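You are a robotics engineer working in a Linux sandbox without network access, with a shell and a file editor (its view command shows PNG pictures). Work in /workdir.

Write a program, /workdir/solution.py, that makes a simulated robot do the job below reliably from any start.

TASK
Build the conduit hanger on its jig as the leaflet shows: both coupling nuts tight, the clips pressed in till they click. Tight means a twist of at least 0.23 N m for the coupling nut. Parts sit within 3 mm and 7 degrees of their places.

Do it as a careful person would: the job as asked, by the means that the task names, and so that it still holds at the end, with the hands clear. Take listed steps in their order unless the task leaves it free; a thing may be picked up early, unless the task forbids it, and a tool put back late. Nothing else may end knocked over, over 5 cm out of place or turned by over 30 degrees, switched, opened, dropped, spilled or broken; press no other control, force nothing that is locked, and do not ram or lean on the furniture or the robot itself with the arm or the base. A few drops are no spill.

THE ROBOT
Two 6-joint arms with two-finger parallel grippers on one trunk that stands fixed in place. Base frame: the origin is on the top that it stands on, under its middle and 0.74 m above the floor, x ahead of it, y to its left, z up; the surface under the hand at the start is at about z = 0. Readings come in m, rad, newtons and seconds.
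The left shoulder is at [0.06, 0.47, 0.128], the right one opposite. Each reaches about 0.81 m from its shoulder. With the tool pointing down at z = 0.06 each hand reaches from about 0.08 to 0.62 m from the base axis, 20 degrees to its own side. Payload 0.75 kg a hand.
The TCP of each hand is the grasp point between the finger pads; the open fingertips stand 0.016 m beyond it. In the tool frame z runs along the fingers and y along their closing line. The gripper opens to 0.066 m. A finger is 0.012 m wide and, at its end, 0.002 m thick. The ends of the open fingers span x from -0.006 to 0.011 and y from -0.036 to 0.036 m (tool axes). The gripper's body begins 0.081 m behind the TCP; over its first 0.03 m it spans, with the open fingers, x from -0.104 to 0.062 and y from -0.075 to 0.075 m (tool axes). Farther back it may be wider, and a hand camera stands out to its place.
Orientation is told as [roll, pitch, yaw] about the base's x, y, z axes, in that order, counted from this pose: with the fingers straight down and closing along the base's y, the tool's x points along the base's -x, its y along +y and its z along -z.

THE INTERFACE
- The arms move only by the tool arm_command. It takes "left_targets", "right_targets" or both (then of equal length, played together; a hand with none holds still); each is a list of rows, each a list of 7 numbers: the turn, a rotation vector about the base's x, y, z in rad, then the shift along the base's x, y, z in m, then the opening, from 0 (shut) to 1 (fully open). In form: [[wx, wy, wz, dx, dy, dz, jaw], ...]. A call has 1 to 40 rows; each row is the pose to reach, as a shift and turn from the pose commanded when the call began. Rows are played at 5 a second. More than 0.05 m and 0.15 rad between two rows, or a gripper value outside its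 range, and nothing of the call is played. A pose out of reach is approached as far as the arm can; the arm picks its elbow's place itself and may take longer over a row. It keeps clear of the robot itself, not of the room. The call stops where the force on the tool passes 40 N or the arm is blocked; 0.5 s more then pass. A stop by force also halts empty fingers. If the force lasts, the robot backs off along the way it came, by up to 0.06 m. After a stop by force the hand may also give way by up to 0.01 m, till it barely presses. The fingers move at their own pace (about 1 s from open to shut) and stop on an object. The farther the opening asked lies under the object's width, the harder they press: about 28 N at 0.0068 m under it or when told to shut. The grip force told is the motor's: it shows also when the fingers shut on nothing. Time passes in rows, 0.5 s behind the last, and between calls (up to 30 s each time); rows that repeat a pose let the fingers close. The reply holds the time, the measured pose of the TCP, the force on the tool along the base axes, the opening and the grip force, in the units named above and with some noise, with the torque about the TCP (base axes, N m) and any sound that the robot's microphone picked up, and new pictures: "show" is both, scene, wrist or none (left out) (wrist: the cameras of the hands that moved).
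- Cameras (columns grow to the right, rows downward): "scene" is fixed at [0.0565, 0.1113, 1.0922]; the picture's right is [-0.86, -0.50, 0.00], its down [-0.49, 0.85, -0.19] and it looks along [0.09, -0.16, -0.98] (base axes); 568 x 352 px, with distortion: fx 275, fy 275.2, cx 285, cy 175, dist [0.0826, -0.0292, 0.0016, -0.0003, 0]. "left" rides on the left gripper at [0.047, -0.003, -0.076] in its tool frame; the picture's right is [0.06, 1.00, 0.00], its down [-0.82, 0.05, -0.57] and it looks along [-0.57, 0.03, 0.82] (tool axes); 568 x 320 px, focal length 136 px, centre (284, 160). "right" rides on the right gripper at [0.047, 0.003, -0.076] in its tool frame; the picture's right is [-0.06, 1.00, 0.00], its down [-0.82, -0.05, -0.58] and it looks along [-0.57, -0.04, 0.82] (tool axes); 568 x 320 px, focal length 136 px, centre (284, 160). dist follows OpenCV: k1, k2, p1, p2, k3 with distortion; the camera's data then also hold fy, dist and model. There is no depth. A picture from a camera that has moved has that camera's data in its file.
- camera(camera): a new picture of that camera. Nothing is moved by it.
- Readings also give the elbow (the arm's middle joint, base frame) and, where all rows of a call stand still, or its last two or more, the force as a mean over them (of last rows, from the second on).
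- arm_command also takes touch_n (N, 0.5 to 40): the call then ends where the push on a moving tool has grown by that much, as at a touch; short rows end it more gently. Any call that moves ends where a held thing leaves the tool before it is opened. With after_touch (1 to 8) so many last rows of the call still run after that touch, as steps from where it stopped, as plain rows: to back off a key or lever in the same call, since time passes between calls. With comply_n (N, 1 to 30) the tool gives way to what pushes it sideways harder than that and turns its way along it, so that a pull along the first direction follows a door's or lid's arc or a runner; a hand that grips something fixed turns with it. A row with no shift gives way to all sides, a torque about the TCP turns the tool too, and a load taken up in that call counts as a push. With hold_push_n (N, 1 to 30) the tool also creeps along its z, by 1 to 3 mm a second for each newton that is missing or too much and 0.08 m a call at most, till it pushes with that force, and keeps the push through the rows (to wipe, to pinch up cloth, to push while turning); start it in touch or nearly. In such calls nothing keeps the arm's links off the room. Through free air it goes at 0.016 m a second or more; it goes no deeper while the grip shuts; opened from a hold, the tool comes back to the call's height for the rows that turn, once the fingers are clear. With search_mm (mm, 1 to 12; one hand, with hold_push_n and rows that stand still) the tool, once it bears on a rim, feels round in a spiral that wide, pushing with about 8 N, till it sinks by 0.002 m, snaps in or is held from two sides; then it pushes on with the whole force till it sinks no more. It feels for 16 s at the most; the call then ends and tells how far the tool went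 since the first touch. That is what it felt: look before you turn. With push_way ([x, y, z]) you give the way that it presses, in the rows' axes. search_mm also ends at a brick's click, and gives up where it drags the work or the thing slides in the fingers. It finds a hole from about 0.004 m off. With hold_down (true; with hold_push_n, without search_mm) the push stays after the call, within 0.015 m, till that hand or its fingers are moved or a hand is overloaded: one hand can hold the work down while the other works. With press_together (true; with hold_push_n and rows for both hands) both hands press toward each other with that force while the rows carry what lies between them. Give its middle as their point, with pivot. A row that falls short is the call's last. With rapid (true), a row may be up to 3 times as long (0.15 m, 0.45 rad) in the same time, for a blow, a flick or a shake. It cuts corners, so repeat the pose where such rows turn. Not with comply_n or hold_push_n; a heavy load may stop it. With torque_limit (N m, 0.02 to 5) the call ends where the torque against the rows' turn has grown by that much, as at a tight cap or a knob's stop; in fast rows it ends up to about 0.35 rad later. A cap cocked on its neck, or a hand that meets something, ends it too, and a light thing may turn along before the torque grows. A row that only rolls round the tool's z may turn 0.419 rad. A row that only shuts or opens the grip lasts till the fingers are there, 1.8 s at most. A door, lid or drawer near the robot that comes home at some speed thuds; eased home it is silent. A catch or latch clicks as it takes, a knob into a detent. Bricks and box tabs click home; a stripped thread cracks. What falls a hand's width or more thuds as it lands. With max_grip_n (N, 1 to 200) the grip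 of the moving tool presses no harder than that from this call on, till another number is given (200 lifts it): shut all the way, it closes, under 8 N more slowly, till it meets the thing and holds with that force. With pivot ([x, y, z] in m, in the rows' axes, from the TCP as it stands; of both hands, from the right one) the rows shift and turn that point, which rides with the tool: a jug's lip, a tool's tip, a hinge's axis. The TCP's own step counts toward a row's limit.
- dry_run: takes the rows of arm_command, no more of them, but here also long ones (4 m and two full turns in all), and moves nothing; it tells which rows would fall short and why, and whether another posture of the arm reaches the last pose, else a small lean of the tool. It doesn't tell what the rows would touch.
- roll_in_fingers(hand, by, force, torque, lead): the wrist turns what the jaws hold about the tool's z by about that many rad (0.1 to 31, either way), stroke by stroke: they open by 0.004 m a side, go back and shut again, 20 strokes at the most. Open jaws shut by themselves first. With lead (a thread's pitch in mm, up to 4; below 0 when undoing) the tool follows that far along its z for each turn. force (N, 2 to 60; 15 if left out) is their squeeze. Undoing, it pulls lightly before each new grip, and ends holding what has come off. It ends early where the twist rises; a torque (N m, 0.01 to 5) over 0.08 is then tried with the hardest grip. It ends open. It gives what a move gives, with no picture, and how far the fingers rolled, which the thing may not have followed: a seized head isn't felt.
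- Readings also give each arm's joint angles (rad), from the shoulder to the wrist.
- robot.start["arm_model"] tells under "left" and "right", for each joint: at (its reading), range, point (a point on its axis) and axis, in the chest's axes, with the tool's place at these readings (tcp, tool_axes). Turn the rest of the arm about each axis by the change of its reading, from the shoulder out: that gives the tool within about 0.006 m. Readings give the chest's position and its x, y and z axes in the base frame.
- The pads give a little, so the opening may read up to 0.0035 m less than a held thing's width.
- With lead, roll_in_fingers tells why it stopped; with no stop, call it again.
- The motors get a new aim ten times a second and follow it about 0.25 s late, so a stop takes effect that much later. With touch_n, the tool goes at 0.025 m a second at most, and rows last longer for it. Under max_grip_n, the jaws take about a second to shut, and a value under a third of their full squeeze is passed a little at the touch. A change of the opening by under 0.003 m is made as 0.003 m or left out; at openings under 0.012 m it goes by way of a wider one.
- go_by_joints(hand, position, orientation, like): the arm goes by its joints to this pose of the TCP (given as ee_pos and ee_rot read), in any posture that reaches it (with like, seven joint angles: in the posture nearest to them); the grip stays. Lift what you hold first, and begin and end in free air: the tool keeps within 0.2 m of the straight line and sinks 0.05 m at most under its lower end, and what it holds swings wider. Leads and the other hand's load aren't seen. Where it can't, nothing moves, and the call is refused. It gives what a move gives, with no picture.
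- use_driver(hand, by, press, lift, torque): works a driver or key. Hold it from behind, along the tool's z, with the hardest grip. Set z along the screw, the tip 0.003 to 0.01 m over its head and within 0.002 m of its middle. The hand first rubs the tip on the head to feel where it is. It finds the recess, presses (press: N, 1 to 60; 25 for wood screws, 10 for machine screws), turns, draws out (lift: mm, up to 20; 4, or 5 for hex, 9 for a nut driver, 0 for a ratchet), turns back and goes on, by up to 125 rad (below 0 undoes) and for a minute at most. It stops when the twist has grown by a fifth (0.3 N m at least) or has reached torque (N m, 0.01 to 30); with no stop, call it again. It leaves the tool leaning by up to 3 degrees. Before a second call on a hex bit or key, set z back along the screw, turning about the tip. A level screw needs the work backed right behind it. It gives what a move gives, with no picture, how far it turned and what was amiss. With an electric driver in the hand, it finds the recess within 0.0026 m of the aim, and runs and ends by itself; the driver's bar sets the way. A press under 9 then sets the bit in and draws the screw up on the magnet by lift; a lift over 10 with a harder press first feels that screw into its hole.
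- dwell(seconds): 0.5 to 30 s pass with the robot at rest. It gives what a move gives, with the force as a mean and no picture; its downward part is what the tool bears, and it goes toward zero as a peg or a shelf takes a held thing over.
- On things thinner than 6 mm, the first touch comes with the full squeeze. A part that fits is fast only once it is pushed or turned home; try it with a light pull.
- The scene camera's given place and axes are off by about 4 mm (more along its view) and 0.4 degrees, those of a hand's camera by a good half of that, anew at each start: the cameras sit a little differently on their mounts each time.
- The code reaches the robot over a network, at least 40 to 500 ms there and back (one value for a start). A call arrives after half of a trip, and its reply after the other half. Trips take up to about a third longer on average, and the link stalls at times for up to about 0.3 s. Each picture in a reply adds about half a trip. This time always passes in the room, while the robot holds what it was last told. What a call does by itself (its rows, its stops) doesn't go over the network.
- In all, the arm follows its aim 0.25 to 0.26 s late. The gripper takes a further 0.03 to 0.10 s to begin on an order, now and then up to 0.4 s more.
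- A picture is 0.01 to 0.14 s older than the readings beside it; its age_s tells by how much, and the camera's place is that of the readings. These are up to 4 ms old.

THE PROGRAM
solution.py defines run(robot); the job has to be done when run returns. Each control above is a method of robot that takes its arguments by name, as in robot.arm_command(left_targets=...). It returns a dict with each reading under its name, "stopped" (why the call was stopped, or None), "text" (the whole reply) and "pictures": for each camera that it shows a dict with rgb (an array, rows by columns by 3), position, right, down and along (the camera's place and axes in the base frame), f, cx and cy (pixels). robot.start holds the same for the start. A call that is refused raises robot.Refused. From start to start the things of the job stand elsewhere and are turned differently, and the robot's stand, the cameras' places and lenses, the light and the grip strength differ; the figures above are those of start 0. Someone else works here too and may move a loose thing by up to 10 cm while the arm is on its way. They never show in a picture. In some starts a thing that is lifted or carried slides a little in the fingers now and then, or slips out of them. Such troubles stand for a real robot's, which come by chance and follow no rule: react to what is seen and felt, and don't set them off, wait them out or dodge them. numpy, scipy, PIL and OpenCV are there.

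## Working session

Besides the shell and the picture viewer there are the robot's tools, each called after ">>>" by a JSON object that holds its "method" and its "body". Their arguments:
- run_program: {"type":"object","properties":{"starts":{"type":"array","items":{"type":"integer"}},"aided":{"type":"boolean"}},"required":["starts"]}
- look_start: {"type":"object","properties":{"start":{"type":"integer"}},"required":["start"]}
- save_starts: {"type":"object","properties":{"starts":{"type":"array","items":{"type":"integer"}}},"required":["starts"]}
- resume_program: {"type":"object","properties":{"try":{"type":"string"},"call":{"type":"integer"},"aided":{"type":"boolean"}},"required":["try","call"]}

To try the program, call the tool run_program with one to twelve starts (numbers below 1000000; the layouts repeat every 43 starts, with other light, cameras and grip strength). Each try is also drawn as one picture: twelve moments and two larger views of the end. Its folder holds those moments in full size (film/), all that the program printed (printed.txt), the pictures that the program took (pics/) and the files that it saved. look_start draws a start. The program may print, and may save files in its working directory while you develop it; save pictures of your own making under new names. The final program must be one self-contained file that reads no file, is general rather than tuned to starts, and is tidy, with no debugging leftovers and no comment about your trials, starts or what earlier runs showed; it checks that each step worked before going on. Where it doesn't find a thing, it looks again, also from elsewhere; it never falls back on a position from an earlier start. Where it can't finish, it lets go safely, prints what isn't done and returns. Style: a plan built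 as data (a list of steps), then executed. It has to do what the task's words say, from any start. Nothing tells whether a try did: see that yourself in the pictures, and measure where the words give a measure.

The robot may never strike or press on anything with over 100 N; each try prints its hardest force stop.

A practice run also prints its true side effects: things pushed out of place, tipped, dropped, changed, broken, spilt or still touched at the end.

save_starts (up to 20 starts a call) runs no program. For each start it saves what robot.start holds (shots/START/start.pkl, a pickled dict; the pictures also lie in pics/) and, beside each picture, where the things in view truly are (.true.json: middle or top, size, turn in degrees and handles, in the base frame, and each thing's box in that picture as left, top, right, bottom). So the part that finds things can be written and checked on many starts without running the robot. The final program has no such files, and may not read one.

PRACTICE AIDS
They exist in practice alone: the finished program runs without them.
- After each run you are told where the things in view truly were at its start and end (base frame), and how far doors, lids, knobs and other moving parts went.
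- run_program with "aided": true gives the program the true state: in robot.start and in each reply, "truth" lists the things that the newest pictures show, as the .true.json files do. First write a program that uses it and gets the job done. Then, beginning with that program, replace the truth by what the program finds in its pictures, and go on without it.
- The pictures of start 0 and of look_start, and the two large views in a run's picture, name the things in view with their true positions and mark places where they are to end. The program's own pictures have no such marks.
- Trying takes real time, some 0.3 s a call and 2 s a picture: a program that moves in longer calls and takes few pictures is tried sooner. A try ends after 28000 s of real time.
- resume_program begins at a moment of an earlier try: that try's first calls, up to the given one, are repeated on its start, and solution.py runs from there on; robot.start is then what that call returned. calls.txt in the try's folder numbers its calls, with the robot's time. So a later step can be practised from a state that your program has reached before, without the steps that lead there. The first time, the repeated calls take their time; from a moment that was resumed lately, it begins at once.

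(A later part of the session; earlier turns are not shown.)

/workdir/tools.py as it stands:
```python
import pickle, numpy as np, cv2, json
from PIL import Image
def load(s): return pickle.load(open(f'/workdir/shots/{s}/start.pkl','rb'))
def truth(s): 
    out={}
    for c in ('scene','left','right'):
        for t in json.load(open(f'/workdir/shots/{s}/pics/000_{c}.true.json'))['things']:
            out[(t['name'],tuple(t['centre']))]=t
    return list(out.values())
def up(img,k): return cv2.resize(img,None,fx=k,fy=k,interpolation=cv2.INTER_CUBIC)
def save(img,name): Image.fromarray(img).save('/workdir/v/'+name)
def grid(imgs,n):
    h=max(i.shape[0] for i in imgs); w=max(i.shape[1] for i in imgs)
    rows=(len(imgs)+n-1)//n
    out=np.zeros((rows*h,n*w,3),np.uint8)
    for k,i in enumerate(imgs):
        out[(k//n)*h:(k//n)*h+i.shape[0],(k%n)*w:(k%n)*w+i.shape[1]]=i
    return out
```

```bash
cd /workdir; python -c "
from tools import *
from collections import defaultdict
D=defaultdict(list)
for s in range(46):
    for t in truth(s): D[t['name']].append((s,t))
for n,l in D.items():
    c=np.array([t['centre'] for s,t in l]); print(n,len(l),c.min(0),c.max(0),l[0][1]['size'],sorted(set(t['tilt'] for s,t in l)), set(k for s,t in l for k in t))
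    if n in('slotted strut','spanner','washer holder','clip holder','conduit hanger leaflet'): print([(s,t['centre'][0],t['centre'][1],t['yaw']) for s,t in l])
for s in (0,43): print([(t['name'],t['centre'],t['yaw'],t['tilt']) for t in truth(s)])
"
```

```text
slotted strut 46 [ 0.125 -0.139  0.011] [0.44  0.215 0.011] [0.3, 0.041, 0.021] [0] {'tilt', 'size', 'yaw', 'centre', 'box', 'foot_top_z', 'name'}
[(0, 0.131, 0.088, -98.0), (1, 0.392, 0.167, -101.0), (2, 0.387, 0.057, -87.0), (3, 0.189, 0.007, -84.0), (4, 0.361, 0.112, 90.0), (5, 0.27, -0.065, -93.0), (6, 0.329, -0.048, 88.0), (7, 0.395, 0.05, -90.0), (8, 0.395, 0.05, -90.0), (9, 0.313, 0.104, -92.0), (10, 0.389, -0.139, -94.0), (11, 0.364, 0.047, -108.0), (12, 0.357, -0.047, -93.0), (13, 0.428, -0.063, -99.0), (14, 0.395, 0.05, -90.0), (15, 0.125, -0.012, -85.0), (16, 0.403, -0.012, -88.0), (17, 0.376, 0.037, -92.0), (18, 0.282, 0.033, -86.0), (19, 0.348, 0.098, -85.0), (20, 0.319, 0.154, -92.0), (21, 0.193, 0.183, 94.0), (22, 0.409, -0.053, 77.0), (23, 0.358, 0.005, -88.0), (24, 0.417, 0.107, -86.0), (25, 0.388, 0.074, -89.0), (26, 0.419, -0.01, -103.0), (27, 0.131, 0.035, 84.0), (28, 0.378, 0.093, -91.0), (29, 0.379, 0.014, -94.0), (30, 0.41, 0.064, -102.0), (31, 0.37, -0.014, -92.0), (32, 0.44, 0.056, 81.0), (33, 0.284, 0.071, 87.0), (34, 0.395, 0.05, -90.0), (35, 0.436, -0.066, -85.0), (36, 0.345, -0.05, -90.0), (37, 0.42, 0.215, -87.0), (38, 0.425, 0.007, -76.0), (39, 0.401, 0.043, -73.0), (40, 0.408, 0.0, -93.0), (41, 0.412, -0.023, 78.0), (42, 0.43, 0.147, -73.0), (43, 0.131, 0.088, -98.0), (44, 0.392, 0.167, -101.0), (45, 0.387, 0.057, -87.0)]
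hex bolt 90 [ 0.048 -0.115  0.024] [0.572 0.55  0.024] [0.017, 0.02, 0.048] [0] {'tilt', 'size', 'yaw', 'centre', 'box', 'foot_top_z', 'name'}
square washer 92 [0.202 0.12  0.017] [0.453 0.485 0.017] [0.041, 0.041, 0.006] [0] {'tilt', 'size', 'yaw', 'centre', 'box', 'foot_top_z', 'name'}
saddle washer 92 [ 0.061 -0.066  0.008] [0.617 0.528 0.008] [0.04, 0.052, 0.016] [0] {'tilt', 'size', 'yaw', 'centre', 'box', 'foot_top_z', 'name'}
coupling nut 91 [ 0.019 -0.56   0.009] [0.476 0.132 0.009] [0.017, 0.02, 0.03] [90] {'tilt', 'size', 'yaw', 'centre', 'box', 'foot_top_z', 'name'}
small conduit clip 91 [ 0.022 -0.533  0.011] [0.492 0.184 0.019] [0.031, 0.022, 0.036] [53, 57, 67, 68, 80, 84, 88, 89, 90, 91, 93, 100] {'tilt', 'size', 'yaw', 'centre', 'box', 'foot_top_z', 'name'}
large conduit clip 92 [-0.016 -0.526  0.011] [0.55  0.151 0.019] [0.038, 0.022, 0.041] [56, 74, 85, 89, 90, 91, 92, 97, 99] {'tilt', 'size', 'yaw', 'centre', 'box', 'foot_top_z', 'name'}
washer holder 40 [0.224 0.156 0.007] [0.449 0.45  0.007] [0.13, 0.07, 0.014] [0] {'tilt', 'size', 'yaw', 'centre', 'box', 'foot_top_z', 'name'}
[(0, 0.378, 0.286, -112.0), (1, 0.29, 0.406, -89.0), (2, 0.302, 0.394, -87.0), (3, 0.321, 0.253, -90.0), (4, 0.276, 0.347, -100.0), (5, 0.269, 0.2, -86.0), (6, 0.224, 0.209, -117.0), (7, 0.449, 0.289, -82.0), (8, 0.326, 0.356, -98.0), (10, 0.34, 0.156, -83.0), (11, 0.34, 0.291, -85.0), (12, 0.345, 0.271, -109.0), (13, 0.312, 0.291, -121.0), (15, 0.359, 0.389, -80.0), (16, 0.405, 0.242, -85.0), (17, 0.317, 0.333, -93.0), (19, 0.309, 0.391, -88.0), (20, 0.228, 0.377, -99.0), (21, 0.345, 0.432, -102.0), (22, 0.315, 0.274, -102.0), (23, 0.282, 0.246, -93.0), (25, 0.408, 0.31, -82.0), (26, 0.357, 0.238, -87.0), (28, 0.347, 0.431, -85.0), (29, 0.338, 0.291, -89.0), (30, 0.36, 0.308,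 -79.0), (31, 0.317, 0.251, -66.0), (32, 0.383, 0.33, -97.0), (34, 0.294, 0.343, -88.0), (35, 0.403, 0.181, -61.0), (36, 0.3, 0.3, -112.0), (37, 0.393, 0.446, -89.0), (38, 0.442, 0.26, -103.0), (39, 0.345, 0.332, -119.0), (40, 0.371, 0.239, -74.0), (41, 0.341, 0.231, -85.0), (42, 0.378, 0.45, -75.0), (43, 0.378, 0.286, -112.0), (44, 0.29, 0.406, -89.0), (45, 0.302, 0.394, -87.0)]
clip holder 46 [ 0.25  -0.45   0.008] [ 0.365 -0.15   0.008] [0.2, 0.044, 0.015] [0] {'tilt', 'size', 'yaw', 'centre', 'box', 'foot_top_z', 'name'}
[(0, 0.35, -0.25, -90.0), (1, 0.35, -0.2, -90.0), (2, 0.35, -0.25, -90.0), (3, 0.35, -0.35, -90.0), (4, 0.35, -0.25, -90.0), (5, 0.265, -0.362, -84.0), (6, 0.3, -0.4, -90.0), (7, 0.35, -0.25, -90.0), (8, 0.35, -0.25, -90.0), (9, 0.3, -0.25, -90.0), (10, 0.35, -0.45, -90.0), (11, 0.3, -0.3, -90.0), (12, 0.3, -0.35, -90.0), (13, 0.35, -0.35, -90.0), (14, 0.35, -0.25, -90.0), (15, 0.35, -0.25, -90.0), (16, 0.35, -0.35, -90.0), (17, 0.35, -0.25, -90.0), (18, 0.25, -0.25, -90.0), (19, 0.3, -0.2, -90.0), (20, 0.288, -0.19, -99.0), (21, 0.35, -0.2, -90.0), (22, 0.35, -0.35, -90.0), (23, 0.3, -0.35, -90.0), (24, 0.35, -0.25, -90.0), (25, 0.35, -0.25, -90.0), (26, 0.35, -0.35, -90.0), (27, 0.35, -0.2, -90.0), (28, 0.285, -0.187, -90.0), (29, 0.35, -0.35, -90.0), (30, 0.35, -0.25, -90.0), (31, 0.35, -0.35, -90.0), (32, 0.35, -0.25, -90.0), (33, 0.25, -0.25, -90.0), (34, 0.35, -0.25, -90.0), (35, 0.35, -0.35, -90.0), (36, 0.3, -0.35, -90.0), (37, 0.35, -0.15, -90.0), (38, 0.365, -0.323, -101.0), (39, 0.35, -0.25, -90.0), (40, 0.35, -0.3, -90.0), (41, 0.35, -0.35, -90.0), (42, 0.35, -0.15, -90.0), (43, 0.35, -0.25, -90.0), (44, 0.35, -0.2, -90.0), (45, 0.35, -0.25, -90.0)]
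conduit hanger leaflet 20 [ 0.535 -0.136  0.133] [0.644 0.147 0.133] [0.42, 0.193, 0.265] [0] {'tilt', 'size', 'yaw', 'centre', 'box', 'foot_top_z', 'name'}
[(0, 0.606, 0.087, -93.0), (5, 0.541, -0.06, -85.0), (6, 0.59, -0.136, -83.0), (7, 0.62, 0.031, -92.0), (9, 0.567, 0.087, -85.0), (11, 0.559, -0.109, -91.0), (13, 0.621, 0.033, -85.0), (14, 0.644, 0.089, -95.0), (18, 0.547, 0.07, -90.0), (23, 0.575, -0.046, -95.0), (24, 0.601, -0.062, -88.0), (25, 0.632, 0.147, -82.0), (27, 0.601, 0.136, -90.0), (29, 0.632, -0.118, -98.0), (33, 0.535, 0.028, -87.0), (35, 0.642, -0.088, -89.0), (36, 0.593, -0.111, -100.0), (38, 0.638, 0.042, -84.0), (39, 0.598, 0.065, -87.0), (40, 0.616, -0.05, -92.0)]
spanner 35 [ 0.363 -0.382  0.005] [ 0.496 -0.103  0.005] [0.215, 0.039, 0.011] [1] {'tilt', 'size', 'yaw', 'centre', 'handles', 'box', 'foot_top_z', 'name'}
[(1, 0.439, -0.187, -87.0), (2, 0.431, -0.227, -92.0), (3, 0.477, -0.375, -73.0), (4, 0.446, -0.218, -77.0), (8, 0.466, -0.281, -95.0), (9, 0.395, -0.182, -82.0), (10, 0.461, -0.363, -87.0), (12, 0.393, -0.382, -86.0), (14, 0.486, -0.262, -69.0), (15, 0.465, -0.281, -105.0), (16, 0.445, -0.311, -103.0), (17, 0.436, -0.264, -93.0), (18, 0.371, -0.241, -84.0), (19, 0.381, -0.229, -95.0), (20, 0.489, -0.173, -105.0), (21, 0.488, -0.148, -72.0), (22, 0.431, -0.376, -100.0), (23, 0.398, -0.338, -102.0), (24, 0.416, -0.299, -93.0), (26, 0.429, -0.356, -85.0), (27, 0.477, -0.205, -83.0), (28, 0.37, -0.195, -85.0), (30, 0.496, -0.25, -60.0), (31, 0.437, -0.328, -90.0), (32, 0.452, -0.261, -84.0), (33, 0.363, -0.25, -76.0), (34, 0.43, -0.296, -94.0), (37, 0.436, -0.103, -91.0), (39, 0.453, -0.287, -101.0), (40, 0.422, -0.326, -82.0), (41, 0.489, -0.302, -89.0), (42, 0.447, -0.178, -89.0), (43, 0.459, -0.273, -94.0), (44, 0.439, -0.187, -87.0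), (45, 0.431, -0.227, -92.0)]
[('slotted strut', [0.131, 0.088, 0.011], -98.0, 0), ('hex bolt', [0.309, 0.42, 0.024], 68.0, 0), ('square washer', [0.391, 0.319, 0.017], -112.0, 0), ('saddle washer', [0.262, 0.332, 0.008], 40.0, 0), ('hex bolt', [0.211, 0.431, 0.024], 157.0, 0), ('square washer', [0.364, 0.252, 0.017], -112.0, 0), ('saddle washer', [0.396, 0.126, 0.008], -161.0, 0), ('coupling nut', [0.269, -0.42, 0.009], -135.0, 90), ('coupling nut', [0.407, 0.057, 0.009], -84.0, 90), ('small conduit clip', [0.186, -0.386, 0.011], -65.0, 90), ('large conduit clip', [0.424, -0.301, 0.014], 132.0, 74), ('large conduit clip', [0.484, -0.204, 0.016], 31.0, 97), ('small conduit clip', [0.283, -0.204, 0.011], -102.0, 90), ('washer holder', [0.378, 0.286, 0.007], -112.0, 0), ('clip holder', [0.35, -0.25, 0.008], -90.0, 0), ('conduit hanger leaflet', [0.606, 0.087, 0.133], -93.0, 0)]
[('slotted strut', [0.131, 0.088, 0.011], -98.0, 0), ('hex bolt', [0.309, 0.42, 0.024], 68.0, 0), ('square washer', [0.391, 0.319, 0.017], -112.0, 0), ('saddle washer', [0.262, 0.332, 0.008], 40.0, 0), ('hex bolt', [0.211, 0.431, 0.024], 157.0, 0), ('square washer', [0.364, 0.252, 0.017], -112.0, 0), ('saddle washer', [0.396, 0.126, 0.008], -161.0, 0), ('coupling nut', [0.269, -0.42, 0.009], -135.0, 90), ('coupling nut', [0.407, 0.057, 0.009], -84.0, 90), ('small conduit clip', [0.186, -0.386, 0.011], -65.0, 90), ('large conduit clip', [0.424, -0.301, 0.014], 132.0, 74), ('large conduit clip', [0.484, -0.204, 0.016], 31.0, 97), ('small conduit clip', [0.283, -0.204, 0.011], -102.0, 90), ('clip holder', [0.35, -0.25, 0.008], -90.0, 0), ('spanner', [0.459, -0.273, 0.005], -94.0, 1), ('washer holder', [0.378, 0.286, 0.007], -112.0, 0)]
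```

```bash
cd /workdir; cat > solution.py <<'E'
import numpy as np, pickle
from scipy.spatial.transform import Rotation as Rot
R0=np.diag([-1.,1,-1])
def pose(r,h):
    return np.array(r[h+'_ee_pos']), Rot.from_euler('xyz',r[h+'_ee_rot']).as_matrix()@R0
def run(robot):
    st={'r':robot.start}; log=[]
    cmd={h:pose(robot.start,h) for h in('left','right')}
    def go(h,p,rpy,jaw=1,show='wrist'):
        R=Rot.from_euler('xyz',rpy,degrees=True).as_matrix()@R0
        p0,Ra=cmd[h]; w=Rot.from_matrix(R@Ra.T).as_rotvec(); d=np.array(p)-p0
        n=int(max(np.linalg.norm(w)/0.12,np.linalg.norm(d)/0.03))+2
        rows=[list(w*k/n)+list(d*k/n)+[jaw] for k in range(1,n+1)]
        rows+= [rows[-1]]*2
        r=robot.arm_command(**{h+'_targets':rows},show=show); cmd[h]=(np.array(p),R); st['r']=r
        print(p,rpy); print(r['text']); log.append(r)
        return r
    go('left',[0.38,0.1,0.25],[0,-25,0])
    go('left',[0.45,0.2,0.25],[0,-25,0])
    go('left',[0.48,0.2,0.2],[0,-25,0])
    go('left',[0.48,0.09,0.2],[0,-25,0])
    go('left',[0.48,-0.02,0.2],[0,-25,0])
    go('left',[0.48,-0.02,0.13],[0,-25,0])
    go('left',[0.48,0.09,0.13],[0,-25,0])
    go('left',[0.48,0.2,0.13],[0,-25,0])
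    go('left',[0.45,0.2,0.07],[0,-25,0])
    go('left',[0.45,0.09,0.07],[0,-25,0])
    go('left',[0.45,-0.02,0.07],[0,-25,0])
    go('left',[0.3,0.2,0.15],[0,0,0])
    go('left',[0.25,0.2,0.08],[0,0,0])
    go('left',[0.25,0.1,0.08],[0,0,0])
    go('left',[0.13,0.15,0.08],[0,0,0])
    go('left',[0.25,0.33,0.08],[0,0,0])
    go('left',[0.37,0.29,0.08],[0,0,0])
    go('left',[0.3,0.42,0.09],[0,0,0])
    go('right',[0.28,-0.2,0.06],[0,0,0])
    go('right',[0.35,-0.25,0.06],[0,0,0])
    go('right',[0.43,-0.3,0.07],[0,0,0])
    go('right',[0.27,-0.42,0.05],[0,0,0],show='both')
    pickle.dump(log,open('log.pkl','wb'))
E
```

```text
(no output)
```

>>> {"method": "run_program", "body": {"starts": [0], "aided": true}}

```text
start 0: the program ran to its end; ended at 55 s after 22 calls; force stops 0; side effects: none; picture: runs/005_start0/film.png
truly, at the start (base frame, m): slotted strut middle [0.131, 0.088, 0.011], turned -98.0 degrees; hex bolt middle [0.309, 0.42, 0.024], turned 68.0 degrees; square washer middle [0.391, 0.319, 0.017], turned -112.0 degrees; saddle washer middle [0.262, 0.332, 0.008], turned 40.0 degrees; hex bolt middle [0.211, 0.431, 0.024], turned 157.0 degrees; square washer middle [0.364, 0.252, 0.017], turned -112.0 degrees; saddle washer middle [0.396, 0.126, 0.008], turned -161.0 degrees; coupling nut middle [0.269, -0.42, 0.009], turned -135.0 degrees; coupling nut middle [0.407, 0.057, 0.009], turned -84.0 degrees; small conduit clip middle [0.186, -0.386, 0.011], turned -65.0 degrees; large conduit clip middle [0.424, -0.301, 0.014], turned 132.0 degrees; large conduit clip middle [0.484, -0.204, 0.016], turned 31.0 degrees; small conduit clip middle [0.283, -0.204, 0.011], turned -102.0 degrees; washer holder middle [0.378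, 0.286, 0.007], turned -112.0 degrees; clip holder middle [0.35, -0.25, 0.008], turned -90.0 degrees; conduit hanger leaflet middle [0.606, 0.087, 0.133], turned -93.0 degrees
truly, at the end (base frame, m): slotted strut middle [0.131, 0.088, 0.011], turned -98.0 degrees; hex bolt middle [0.309, 0.42, 0.024], turned 68.0 degrees; square washer middle [0.391, 0.319, 0.017], turned -112.0 degrees; saddle washer middle [0.262, 0.332, 0.008], turned 40.0 degrees; hex bolt middle [0.211, 0.431, 0.024], turned 157.0 degrees; square washer middle [0.364, 0.252, 0.017], turned -112.0 degrees; saddle washer middle [0.396, 0.126, 0.008], turned -161.0 degrees; coupling nut middle [0.269, -0.42, 0.009], turned -135.0 degrees; coupling nut middle [0.407, 0.057, 0.009], turned -84.0 degrees; small conduit clip middle [0.186, -0.386, 0.011], turned -65.0 degrees; large conduit clip middle [0.424, -0.301, 0.014], turned 132.0 degrees; large conduit clip middle [0.484, -0.204, 0.016], turned 31.0 degrees; small conduit clip middle [0.283, -0.204, 0.011], turned -102.0 degrees; clip holder middle [0.35, -0.25, 0.008], turned -90.0 degrees; washer holder middle [0.378, 0.286, 0.007], turned -112.0 degrees; spanner middle [0.459, -0.273, 0.005], turned -94.0 degrees
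torque: [0.03, -0.07, 0.01]
left_finger_gap: 0.0661
left_gripper_force: 0.0
left_joint angles: [-0.019, -0.281, 0.0, 2.337, 0.017, 1.093, -0.03]
left_elbow: [0.0339, 0.4692, 0.4329]
right_ee_pos: [0.3457, -0.2536, 0.0636]
right_ee_rot: [0.009, -0.004, 0.002]
right_wrist_force: [-4.8, -2.2, -1.1]
right_mean force: [-3.2, -2.52, -0.71]
right_wrist_torque: [0.05, -0.15, -0.02]
right_finger_gap: 0.0661
right_gripper_force: 0.0
right_joint angles: [0.646, 0.134, 0.0, 1.976, 0.005, 1.025, 0.642]
right_elbow: [0.1389, -0.4098, 0.4171]
right joints allow a turn about the tool's z of: [2.269, -3.665]
chest position: [-0.0, -0.0001, 0.1281]
chest axes: [[1.0, 0.0, 0.0], [0.0, 1.0, 0.0], [0.0, 0.0, 1.0]]
[0.43, -0.3, 0.07] [0, 0, 0]
time_s: 51.6
left_ee_pos: [0.2977, 0.4716, 0.0929]
left_ee_rot: [-0.016, 0.007, -0.002]
left_wrist_force: [1.8, -0.2, -0.5]
left_mean force: [2.61, -0.18, -1.11]
left_wrist_torque: [0.0, -0.13, -0.01]
left_finger_gap: 0.0661
left_gripper_force: 0.0
left_joint angles: [-0.019, -0.281, 0.0, 2.339, 0.017, 1.093, -0.03]
left_elbow: [0.0339, 0.4692, 0.4329]
right_ee_pos: [0.4261, -0.3012, 0.0729]
right_ee_rot: [0.011, -0.002, 0.0]
right_wrist_force: [-4.7, -1.8, -0.2]
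right_mean force: [-4.26, -1.64, -0.36]
right_wrist_torque: [0.02, -0.14, 0.02]
right_finger_gap: 0.0661
right_gripper_force: 0.0
right_joint angles: [0.428, 0.251, 0.0, 1.773, 0.009, 1.114, 0.422]
right_elbow: [0.18, -0.415, 0.404]
right joints allow a turn about the tool's z of: [2.618, -3.491]
chest position: [-0.0, -0.0001, 0.1281]
chest axes: [[1.0, 0.0, 0.0], [0.0, 1.0, 0.0], [0.0, 0.0, 1.0]]
[0.27, -0.42, 0.05] [0, 0, 0]
time_s: 54.5
left_ee_pos: [0.2974, 0.4716, 0.093]
left_ee_rot: [-0.016, 0.007, -0.002]
left_wrist_force: [2.2, 0.3, -0.9]
left_mean force: [2.25, -0.05, -1.19]
left_wrist_torque: [0.01, -0.03, -0.02]
left_finger_gap: 0.0661
left_gripper_force: 0.1
left_joint angles: [-0.019, -0.283, 0.0, 2.339, 0.017, 1.094, -0.03]
left_elbow: [0.0339, 0.4692, 0.4329]
right_ee_pos: [0.2679, -0.42, 0.0544]
right_ee_rot: [0.009, 0.01, 0.002]
right_wrist_force: [4.6, 1.5, -0.2]
right_mean force: [3.24, 0.87, -0.33]
right_wrist_torque: [-0.04, 0.11, -0.02]
right_finger_gap: 0.0661
right_gripper_force: 0.1
right_joint angles: [0.225, -0.279, 0.0, 2.489, 0.014, 0.941, 0.215]
right_elbow: [0.035, -0.4762, 0.4331]
right joints allow a turn about the tool's z of: [2.793, -3.142]
chest position: [-0.0, -0.0001, 0.1281]
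chest axes: [[1.0, 0.0, 0.0], [0.0, 1.0, 0.0], [0.0, 0.0, 1.0]]
```

```bash
cd /workdir; ls runs/005_start0 runs/005_start0/*/; cat runs/005_start0/calls.txt | cut -c1-200; head -150 runs/005_start0/printed.txt
```

```text
runs/005_start0:
calls.txt
film
film.png
log.pkl
pics
printed.txt
solution.py

runs/005_start0/film/:
00_0s.png
01_7s.png
02_13s.png
03_13s.png
04_20s.png
05_28s.png
06_36s.png
07_41s.png
08_47s.png
09_47s.png
10_55s.png
11_55s.png

runs/005_start0/pics/:
000_left.json
000_left.png
000_right.json
000_right.png
000_scene.json
000_scene.png
001_left.json
001_left.png
002_left.json
002_left.png
003_left.json
003_left.png
005_left.json
005_left.png
006_left.json
006_left.png
007_left.json
007_left.png
009_left.json
009_left.png
010_left.json
010_left.png
011_left.json
011_left.png
013_left.json
013_left.png
014_left.json
014_left.png
015_left.json
015_left.png
017_left.json
017_left.png
018_left.json
018_left.png
019_left.json
019_left.png
021_left.json
021_left.png
022_left.json
022_left.png
024_left.json
024_left.png
025_right.json
025_right.png
027_right.json
027_right.png
028_right.json
028_right.png
029_right.json
029_right.png
029_scene.json
029_scene.png
1 2.2 s arm_command
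2 4.8 s arm_command
3 6.8 s arm_command
4 9.2 s arm_command
5 10.8 s arm_command
6 12.9 s arm_command
7 15.3 s arm_command
8 17.8 s arm_command
9 20.0 s arm_command
10 22.4 s arm_command
11 24.8 s arm_command
12 28.4 s arm_command
13 30.6 s arm_command
14 33.0 s arm_command
15 35.6 s arm_command
16 38.8 s arm_command
17 41.4 s arm_command
18 44.0 s arm_command
19 47.0 s arm_command
20 49.2 s arm_command
21 51.6 s arm_command
22 54.5 s arm_command
[0.38, 0.1, 0.25] [0, -25, 0]
time_s: 2.2
left_ee_pos: [0.3782, 0.103, 0.2514]
left_ee_rot: [0.003, -0.436, -0.007]
left_wrist_force: [-3.5, 4.7, -3.0]
left_mean force: [-3.1, 4.36, -2.31]
left_wrist_torque: [0.12, 0.1, 0.03]
left_finger_gap: 0.0661
left_gripper_force: 0.0
left_joint angles: [1.004, 0.269, 0.0, 1.199, -0.368, 1.44, 1.002]
left_elbow: [0.1341, 0.354, 0.4011]
right_ee_pos: [0.3254, -0.1397, 0.2429]
right_ee_rot: [-0.009, 0.005, 0.002]
right_wrist_force: [0.1, -0.1, -0.8]
right_mean force: [-0.37, -0.21, 0.13]
right_wrist_torque: [0.0, -0.01, 0.04]
right_finger_gap: 0.0661
right_gripper_force: 0.0
right_joint angles: [0.894, 0.237, 0.0, 1.211, -0.002, 1.705, 0.892]
right_elbow: [0.14, -0.3699, 0.4058]
left joints allow a turn about the tool's z of: [4.014, -1.92]
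chest position: [-0.0, -0.0001, 0.1281]
chest axes: [[1.0, 0.0, 0.0], [0.0, 1.0, 0.0], [0.0, 0.0, 1.0]]
[0.45, 0.2, 0.25] [0, -25, 0]
time_s: 4.8
left_ee_pos: [0.4518, 0.1961, 0.2396]
left_ee_rot: [0.016, -0.42, -0.012]
left_wrist_force: [4.3, -4.7, 3.5]
left_mean force: [4.91, -4.28, 2.01]
left_wrist_torque: [0.1, 0.09, 0.05]
left_finger_gap: 0.0661
left_gripper_force: 0.1
left_joint angles: [0.726, 0.192, 0.0, 1.344, -0.293, 1.302, 0.752]
left_elbow: [0.146, 0.3931, 0.4108]
right_ee_pos: [0.3254, -0.1397, 0.2429]
right_ee_rot: [-0.009, 0.005, 0.002]
right_wrist_force: [-0.4, -0.7, -0.3]
right_mean force: [-0.25, 0.03, -0.11]
right_wrist_torque: [-0.02, -0.03, 0.03]
right_finger_gap: 0.0661
right_gripper_force: 0.0
right_joint angles: [0.894, 0.237, 0.0, 1.211, -0.002, 1.705, 0.892]
right_elbow: [0.14, -0.3699, 0.4058]
left joints allow a turn about the tool's z of: [3.665, -2.269]
chest position: [-0.0, -0.0001, 0.1281]
chest axes: [[1.0, 0.0, 0.0], [0.0, 1.0, 0.0], [0.0, 0.0, 1.0]]
[0.48, 0.2, 0.2] [0, -25, 0]
time_s: 6.8
left_ee_pos: [0.4785, 0.2001, 0.2062]
left_ee_rot: [-0.011, -0.447, 0.0]
left_wrist_force: [1.1, -0.3, 2.7]
left_mean force: [0.58, -0.71, 2.21]
left_wrist_torque: [0.09, 0.11, 0.06]
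left_finger_gap: 0.0661
left_gripper_force: 0.1
left_joint angles: [0.677, 0.234, 0.0, 1.403, -0.29, 1.157, 0.744]
left_elbow: [0.1592, 0.39, 0.4058]
right_ee_pos: [0.3254, -0.1397, 0.2429]
right_ee_rot: [-0.009, 0.005, 0.002]
right_wrist_force: [-0.1, -0.4, 0.2]
right_mean force: [-0.24, -0.22, -0.25]
right_wrist_torque: [-0.03, 0.0, 0.0]
right_finger_gap: 0.0661
right_gripper_force: 0.0
right_joint angles: [0.894, 0.237, 0.0, 1.211, 0.0, 1.705, 0.892]
right_elbow: [0.14, -0.3699, 0.4058]
left joints allow a turn about the tool's z of: [3.665, -2.269]
chest position: [-0.0, -0.0001, 0.1281]
chest axes: [[1.0, 0.0, 0.0], [0.0, 1.0, 0.0], [0.0, 0.0, 1.0]]
[0.48, 0.09, 0.2] [0, -25, 0]
time_s: 9.2
left_ee_pos: [0.4793, 0.0921, 0.1987]
left_ee_rot: [-0.004, -0.438, -0.005]
left_wrist_force: [-6.6, 5.7, -2.5]
left_mean force: [-4.58, 5.62, -2.44]
left_wrist_torque: [-0.09, -0.06, -0.03]
left_finger_gap: 0.0661
left_gripper_force: 0.1
left_joint angles: [0.845, 0.538, 0.0, 0.951, -0.326, 1.358, 0.86]
left_elbow: [0.1961, 0.317, 0.3551]
right_ee_pos: [0.3253, -0.1397, 0.2429]
right_ee_rot: [-0.009, 0.005, 0.002]
right_wrist_force: [0.9, -0.2, 0.1]
right_mean force: [0.27, -0.23, -0.17]
right_wrist_torque: [-0.01, -0.02, -0.01]
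right_finger_gap: 0.0661
right_gripper_force: 0.1
right_joint angles: [0.895, 0.237, 0.0, 1.211, 0.0, 1.705, 0.892]
right_elbow: [0.14, -0.3699, 0.4058]
left joints allow a turn about the tool's z of: [3.84, -2.094]
chest position: [-0.0, -0.0001, 0.1281]
chest axes: [[1.0, 0.0, 0.0], [0.0, 1.0, 0.0], [0.0, 0.0, 1.0]]
[0.48, -0.02, 0.2] [0, -25, 0]
time_s: 10.8
left_ee_pos: [0.4798, 0.0325, 0.2005]
left_ee_rot: [-0.009, -0.441, -0.002]
left_wrist_force: [-3.3, 4.0, -1.4]
left_wrist_torque: [-0.09, -0.06, -0.05]
left_finger_gap: 0.0661
left_gripper_force: 0.0
left_joint angles: [0.916, 0.885, 0.0, 0.312, -0.34, 1.651, 0.834]
left_elbow: [0.2241, 0.2559, 0.2717]
left hand out of reach, approached as far as the arm can: row 3 (row 3: the arm is stretched; short by 0.007 m and 0.0 rad)
right_ee_pos: [0.3253, -0.1397, 0.2429]
right_ee_rot: [-0.009, 0.005, 0.002]
right_wrist_force: [0.3, 0.5, 0.3]
right_wrist_torque: [-0.01, -0.03, 0.01]
right_finger_gap: 0.0661
right_gripper_force: 0.1
right_joint angles: [0.895, 0.237, 0.0, 1.211, 0.0, 1.705, 0.892]
right_elbow: [0.14, -0.3699, 0.4058]
left joints allow a turn about the tool's z of: [3.84, -2.269]
chest position: [-0.0, -0.0001, 0.1281]
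chest axes: [[1.0, 0.0, 0.0], [0.0, 1.0, 0.0], [0.0, 0.0, 1.0]]
[0.48, -0.02, 0.13] [0, -25, 0]
time_s: 12.9
left_ee_pos: [0.4783, 0.0333, 0.1064]
left_ee_rot: [0.031, -0.415, -0.018]
left_wrist_force: [6.8, -8.6, 0.7]
left_mean force: [6.61, -8.81, 0.93]
left_wrist_torque: [0.08, 0.1, 0.05]
left_finger_gap: 0.0661
left_gripper_force: 0.0
left_joint angles: [0.918, 0.796, 0.0, 0.796, -0.353, 1.323, 0.953]
left_elbow: [0.216, 0.2671, 0.2949]
right_ee_pos: [0.3253, -0.1397, 0.2429]
right_ee_rot: [-0.009, 0.005, 0.002]
right_wrist_force: [0.7, 0.2, -1.2]
right_mean force: [0.18, -0.15, 0.14]
right_wrist_torque: [-0.03, -0.01, -0.01]
right_finger_gap: 0.0661
right_gripper_force: 0.1
right_joint angles: [0.895, 0.237, 0.0, 1.211, 0.0, 1.705, 0.892]
right_elbow: [0.14, -0.3699, 0.4058]
left joints allow a turn about the tool's z of: [4.014, -2.094]
chest position: [-0.0, -0.0001, 0.1281]
chest axes: [[1.0, 0.0, 0.0], [0.0, 1.0, 0.0], [0.0, 0.0, 1.0]]
[0.48, 0.09, 0.13] [0, -25, 0]
time_s: 15.3
left_ee_pos: [0.4777, 0.1407, 0.1138]
left_ee_rot: [0.021, -0.419, -0.014]
left_wrist_force: [4.5, -4.6, 1.0]
left_mean force: [4.43, -5.0, -0.06]
left_wrist_torque: [0.1, 0.09, 0.03]
left_finger_gap: 0.0661
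left_gripper_force: 0.1
left_joint angles: [0.778, 0.445, 0.0, 1.386, -0.349, 1.044, 0.906]
left_elbow: [0.1901, 0.3419, 0.3728]
right_ee_pos: [0.3253, -0.1397, 0.2429]
right_ee_rot: [-0.009, 0.005, 0.002]
```

View /workdir/runs/005_start0/film.png

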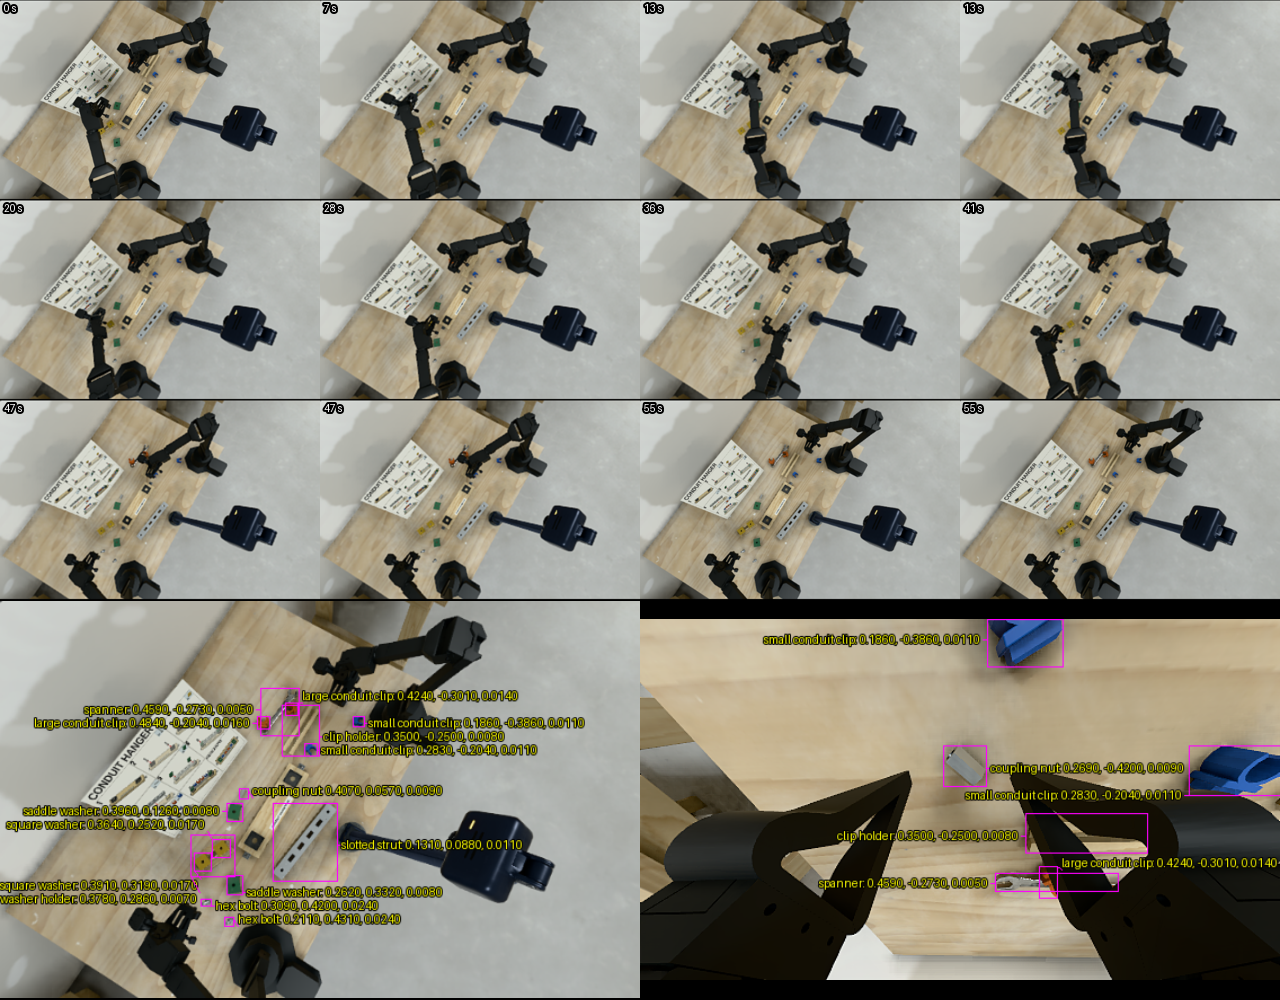

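```bash
cd /workdir; python -c "
from tools import *
L=pickle.load(open('runs/005_start0/log.pkl','rb'))
ims=[up(list(r['pictures'].values())[0]['rgb'][::-1,::-1].copy(),1.7) for r in L[:11]]
save(grid(ims[:6],2),'a.png');save(grid(ims[6:],2),'b.png')
ims=[up(r['pictures']['left' if i<7 else 'right']['rgb'],1.7) for i,r in enumerate(L[11:])]
save(grid(ims[:6],2),'c.png');save(grid(ims[6:],2),'d.png')
print(L[-1].keys()); print(L[-1]['truth'])
"
```

```text
dict_keys(['stopped', 'text', 'time_s', 'left_ee_pos', 'left_ee_rot', 'left_wrist_force', 'left_mean force', 'left_wrist_torque', 'left_finger_gap', 'left_gripper_force', 'left_joint angles', 'left_elbow', 'right_ee_pos', 'right_ee_rot', 'right_wrist_force', 'right_mean force', 'right_wrist_torque', 'right_finger_gap', 'right_gripper_force', 'right_joint angles', 'right_elbow', "right joints allow a turn about the tool's z of", 'chest position', 'chest axes', 'truth', 'pictures'])
[{'name': 'slotted strut', 'centre': [0.131, 0.088, 0.011], 'size': [0.3, 0.041, 0.021], 'yaw': -98.0, 'tilt': 0, 'foot_top_z': [0.0, 0.021]}, {'name': 'hex bolt', 'centre': [0.309, 0.42, 0.024], 'size': [0.017, 0.02, 0.048], 'yaw': 68.0, 'tilt': 0, 'foot_top_z': [0.0, 0.048]}, {'name': 'square washer', 'centre': [0.391, 0.319, 0.017], 'size': [0.041, 0.041, 0.006], 'yaw': -112.0, 'tilt': 0, 'foot_top_z': [0.014, 0.02]}, {'name': 'saddle washer', 'centre': [0.262, 0.332, 0.008], 'size': [0.04, 0.052, 0.016], 'yaw': 40.0, 'tilt': 0, 'foot_top_z': [0.0, 0.016]}, {'name': 'hex bolt', 'centre': [0.211, 0.431, 0.024], 'size': [0.017, 0.02, 0.048], 'yaw': 157.0, 'tilt': 0, 'foot_top_z': [0.0, 0.048]}, {'name': 'square washer', 'centre': [0.364, 0.252, 0.017], 'size': [0.041, 0.041, 0.006], 'yaw': -112.0, 'tilt': 0, 'foot_top_z': [0.014, 0.02]}, {'name':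 'saddle washer', 'centre': [0.396, 0.126, 0.008], 'size': [0.04, 0.052, 0.016], 'yaw': -161.0, 'tilt': 0, 'foot_top_z': [0.0, 0.016]}, {'name': 'coupling nut', 'centre': [0.269, -0.42, 0.009], 'size': [0.017, 0.02, 0.03], 'yaw': -135.0, 'tilt': 90, 'foot_top_z': [0.0, 0.017]}, {'name': 'coupling nut', 'centre': [0.407, 0.057, 0.009], 'size': [0.017, 0.02, 0.03], 'yaw': -84.0, 'tilt': 90, 'foot_top_z': [0.0, 0.017]}, {'name': 'small conduit clip', 'centre': [0.186, -0.386, 0.011], 'size': [0.031, 0.022, 0.036], 'yaw': -65.0, 'tilt': 90, 'foot_top_z': [0.0, 0.022]}, {'name': 'large conduit clip', 'centre': [0.424, -0.301, 0.014], 'size': [0.038, 0.022, 0.041], 'yaw': 132.0, 'tilt': 74, 'foot_top_z': [-0.002, 0.03]}, {'name': 'large conduit clip', 'centre': [0.484, -0.204, 0.016], 'size': [0.038, 0.022, 0.041], 'yaw': 31.0, 'tilt': 97, 'foot_top_z': [-0.001, 0.033]}, {'name': 'small conduit clip', 'centre': [0.283, -0.204, 0.011], 'size': [0.031, 0.022, 0.036], 'yaw': -102.0, 'tilt': 90, 'foot_top_z': [0.0, 0.022]}, {'name': 'clip holder', 'centre': [0.35, -0.25, 0.008], 'size': [0.2, 0.044, 0.015], 'yaw': -90.0, 'tilt': 0, 'foot_top_z': [0.0, 0.015]}, {'name': 'washer holder', 'centre': [0.378, 0.286, 0.007], 'size': [0.13, 0.07, 0.014], 'yaw': -112.0, 'tilt': 0, 'foot_top_z': [0.0, 0.014]}, {'name': 'spanner', 'centre': [0.459, -0.273, 0.005], 'size': [0.215, 0.039, 0.011], 'yaw': -94.0, 'tilt': 1, 'foot_top_z': [-0.002, 0.012], 'handles': [[0.458, -0.274, 0.005]]}]
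```

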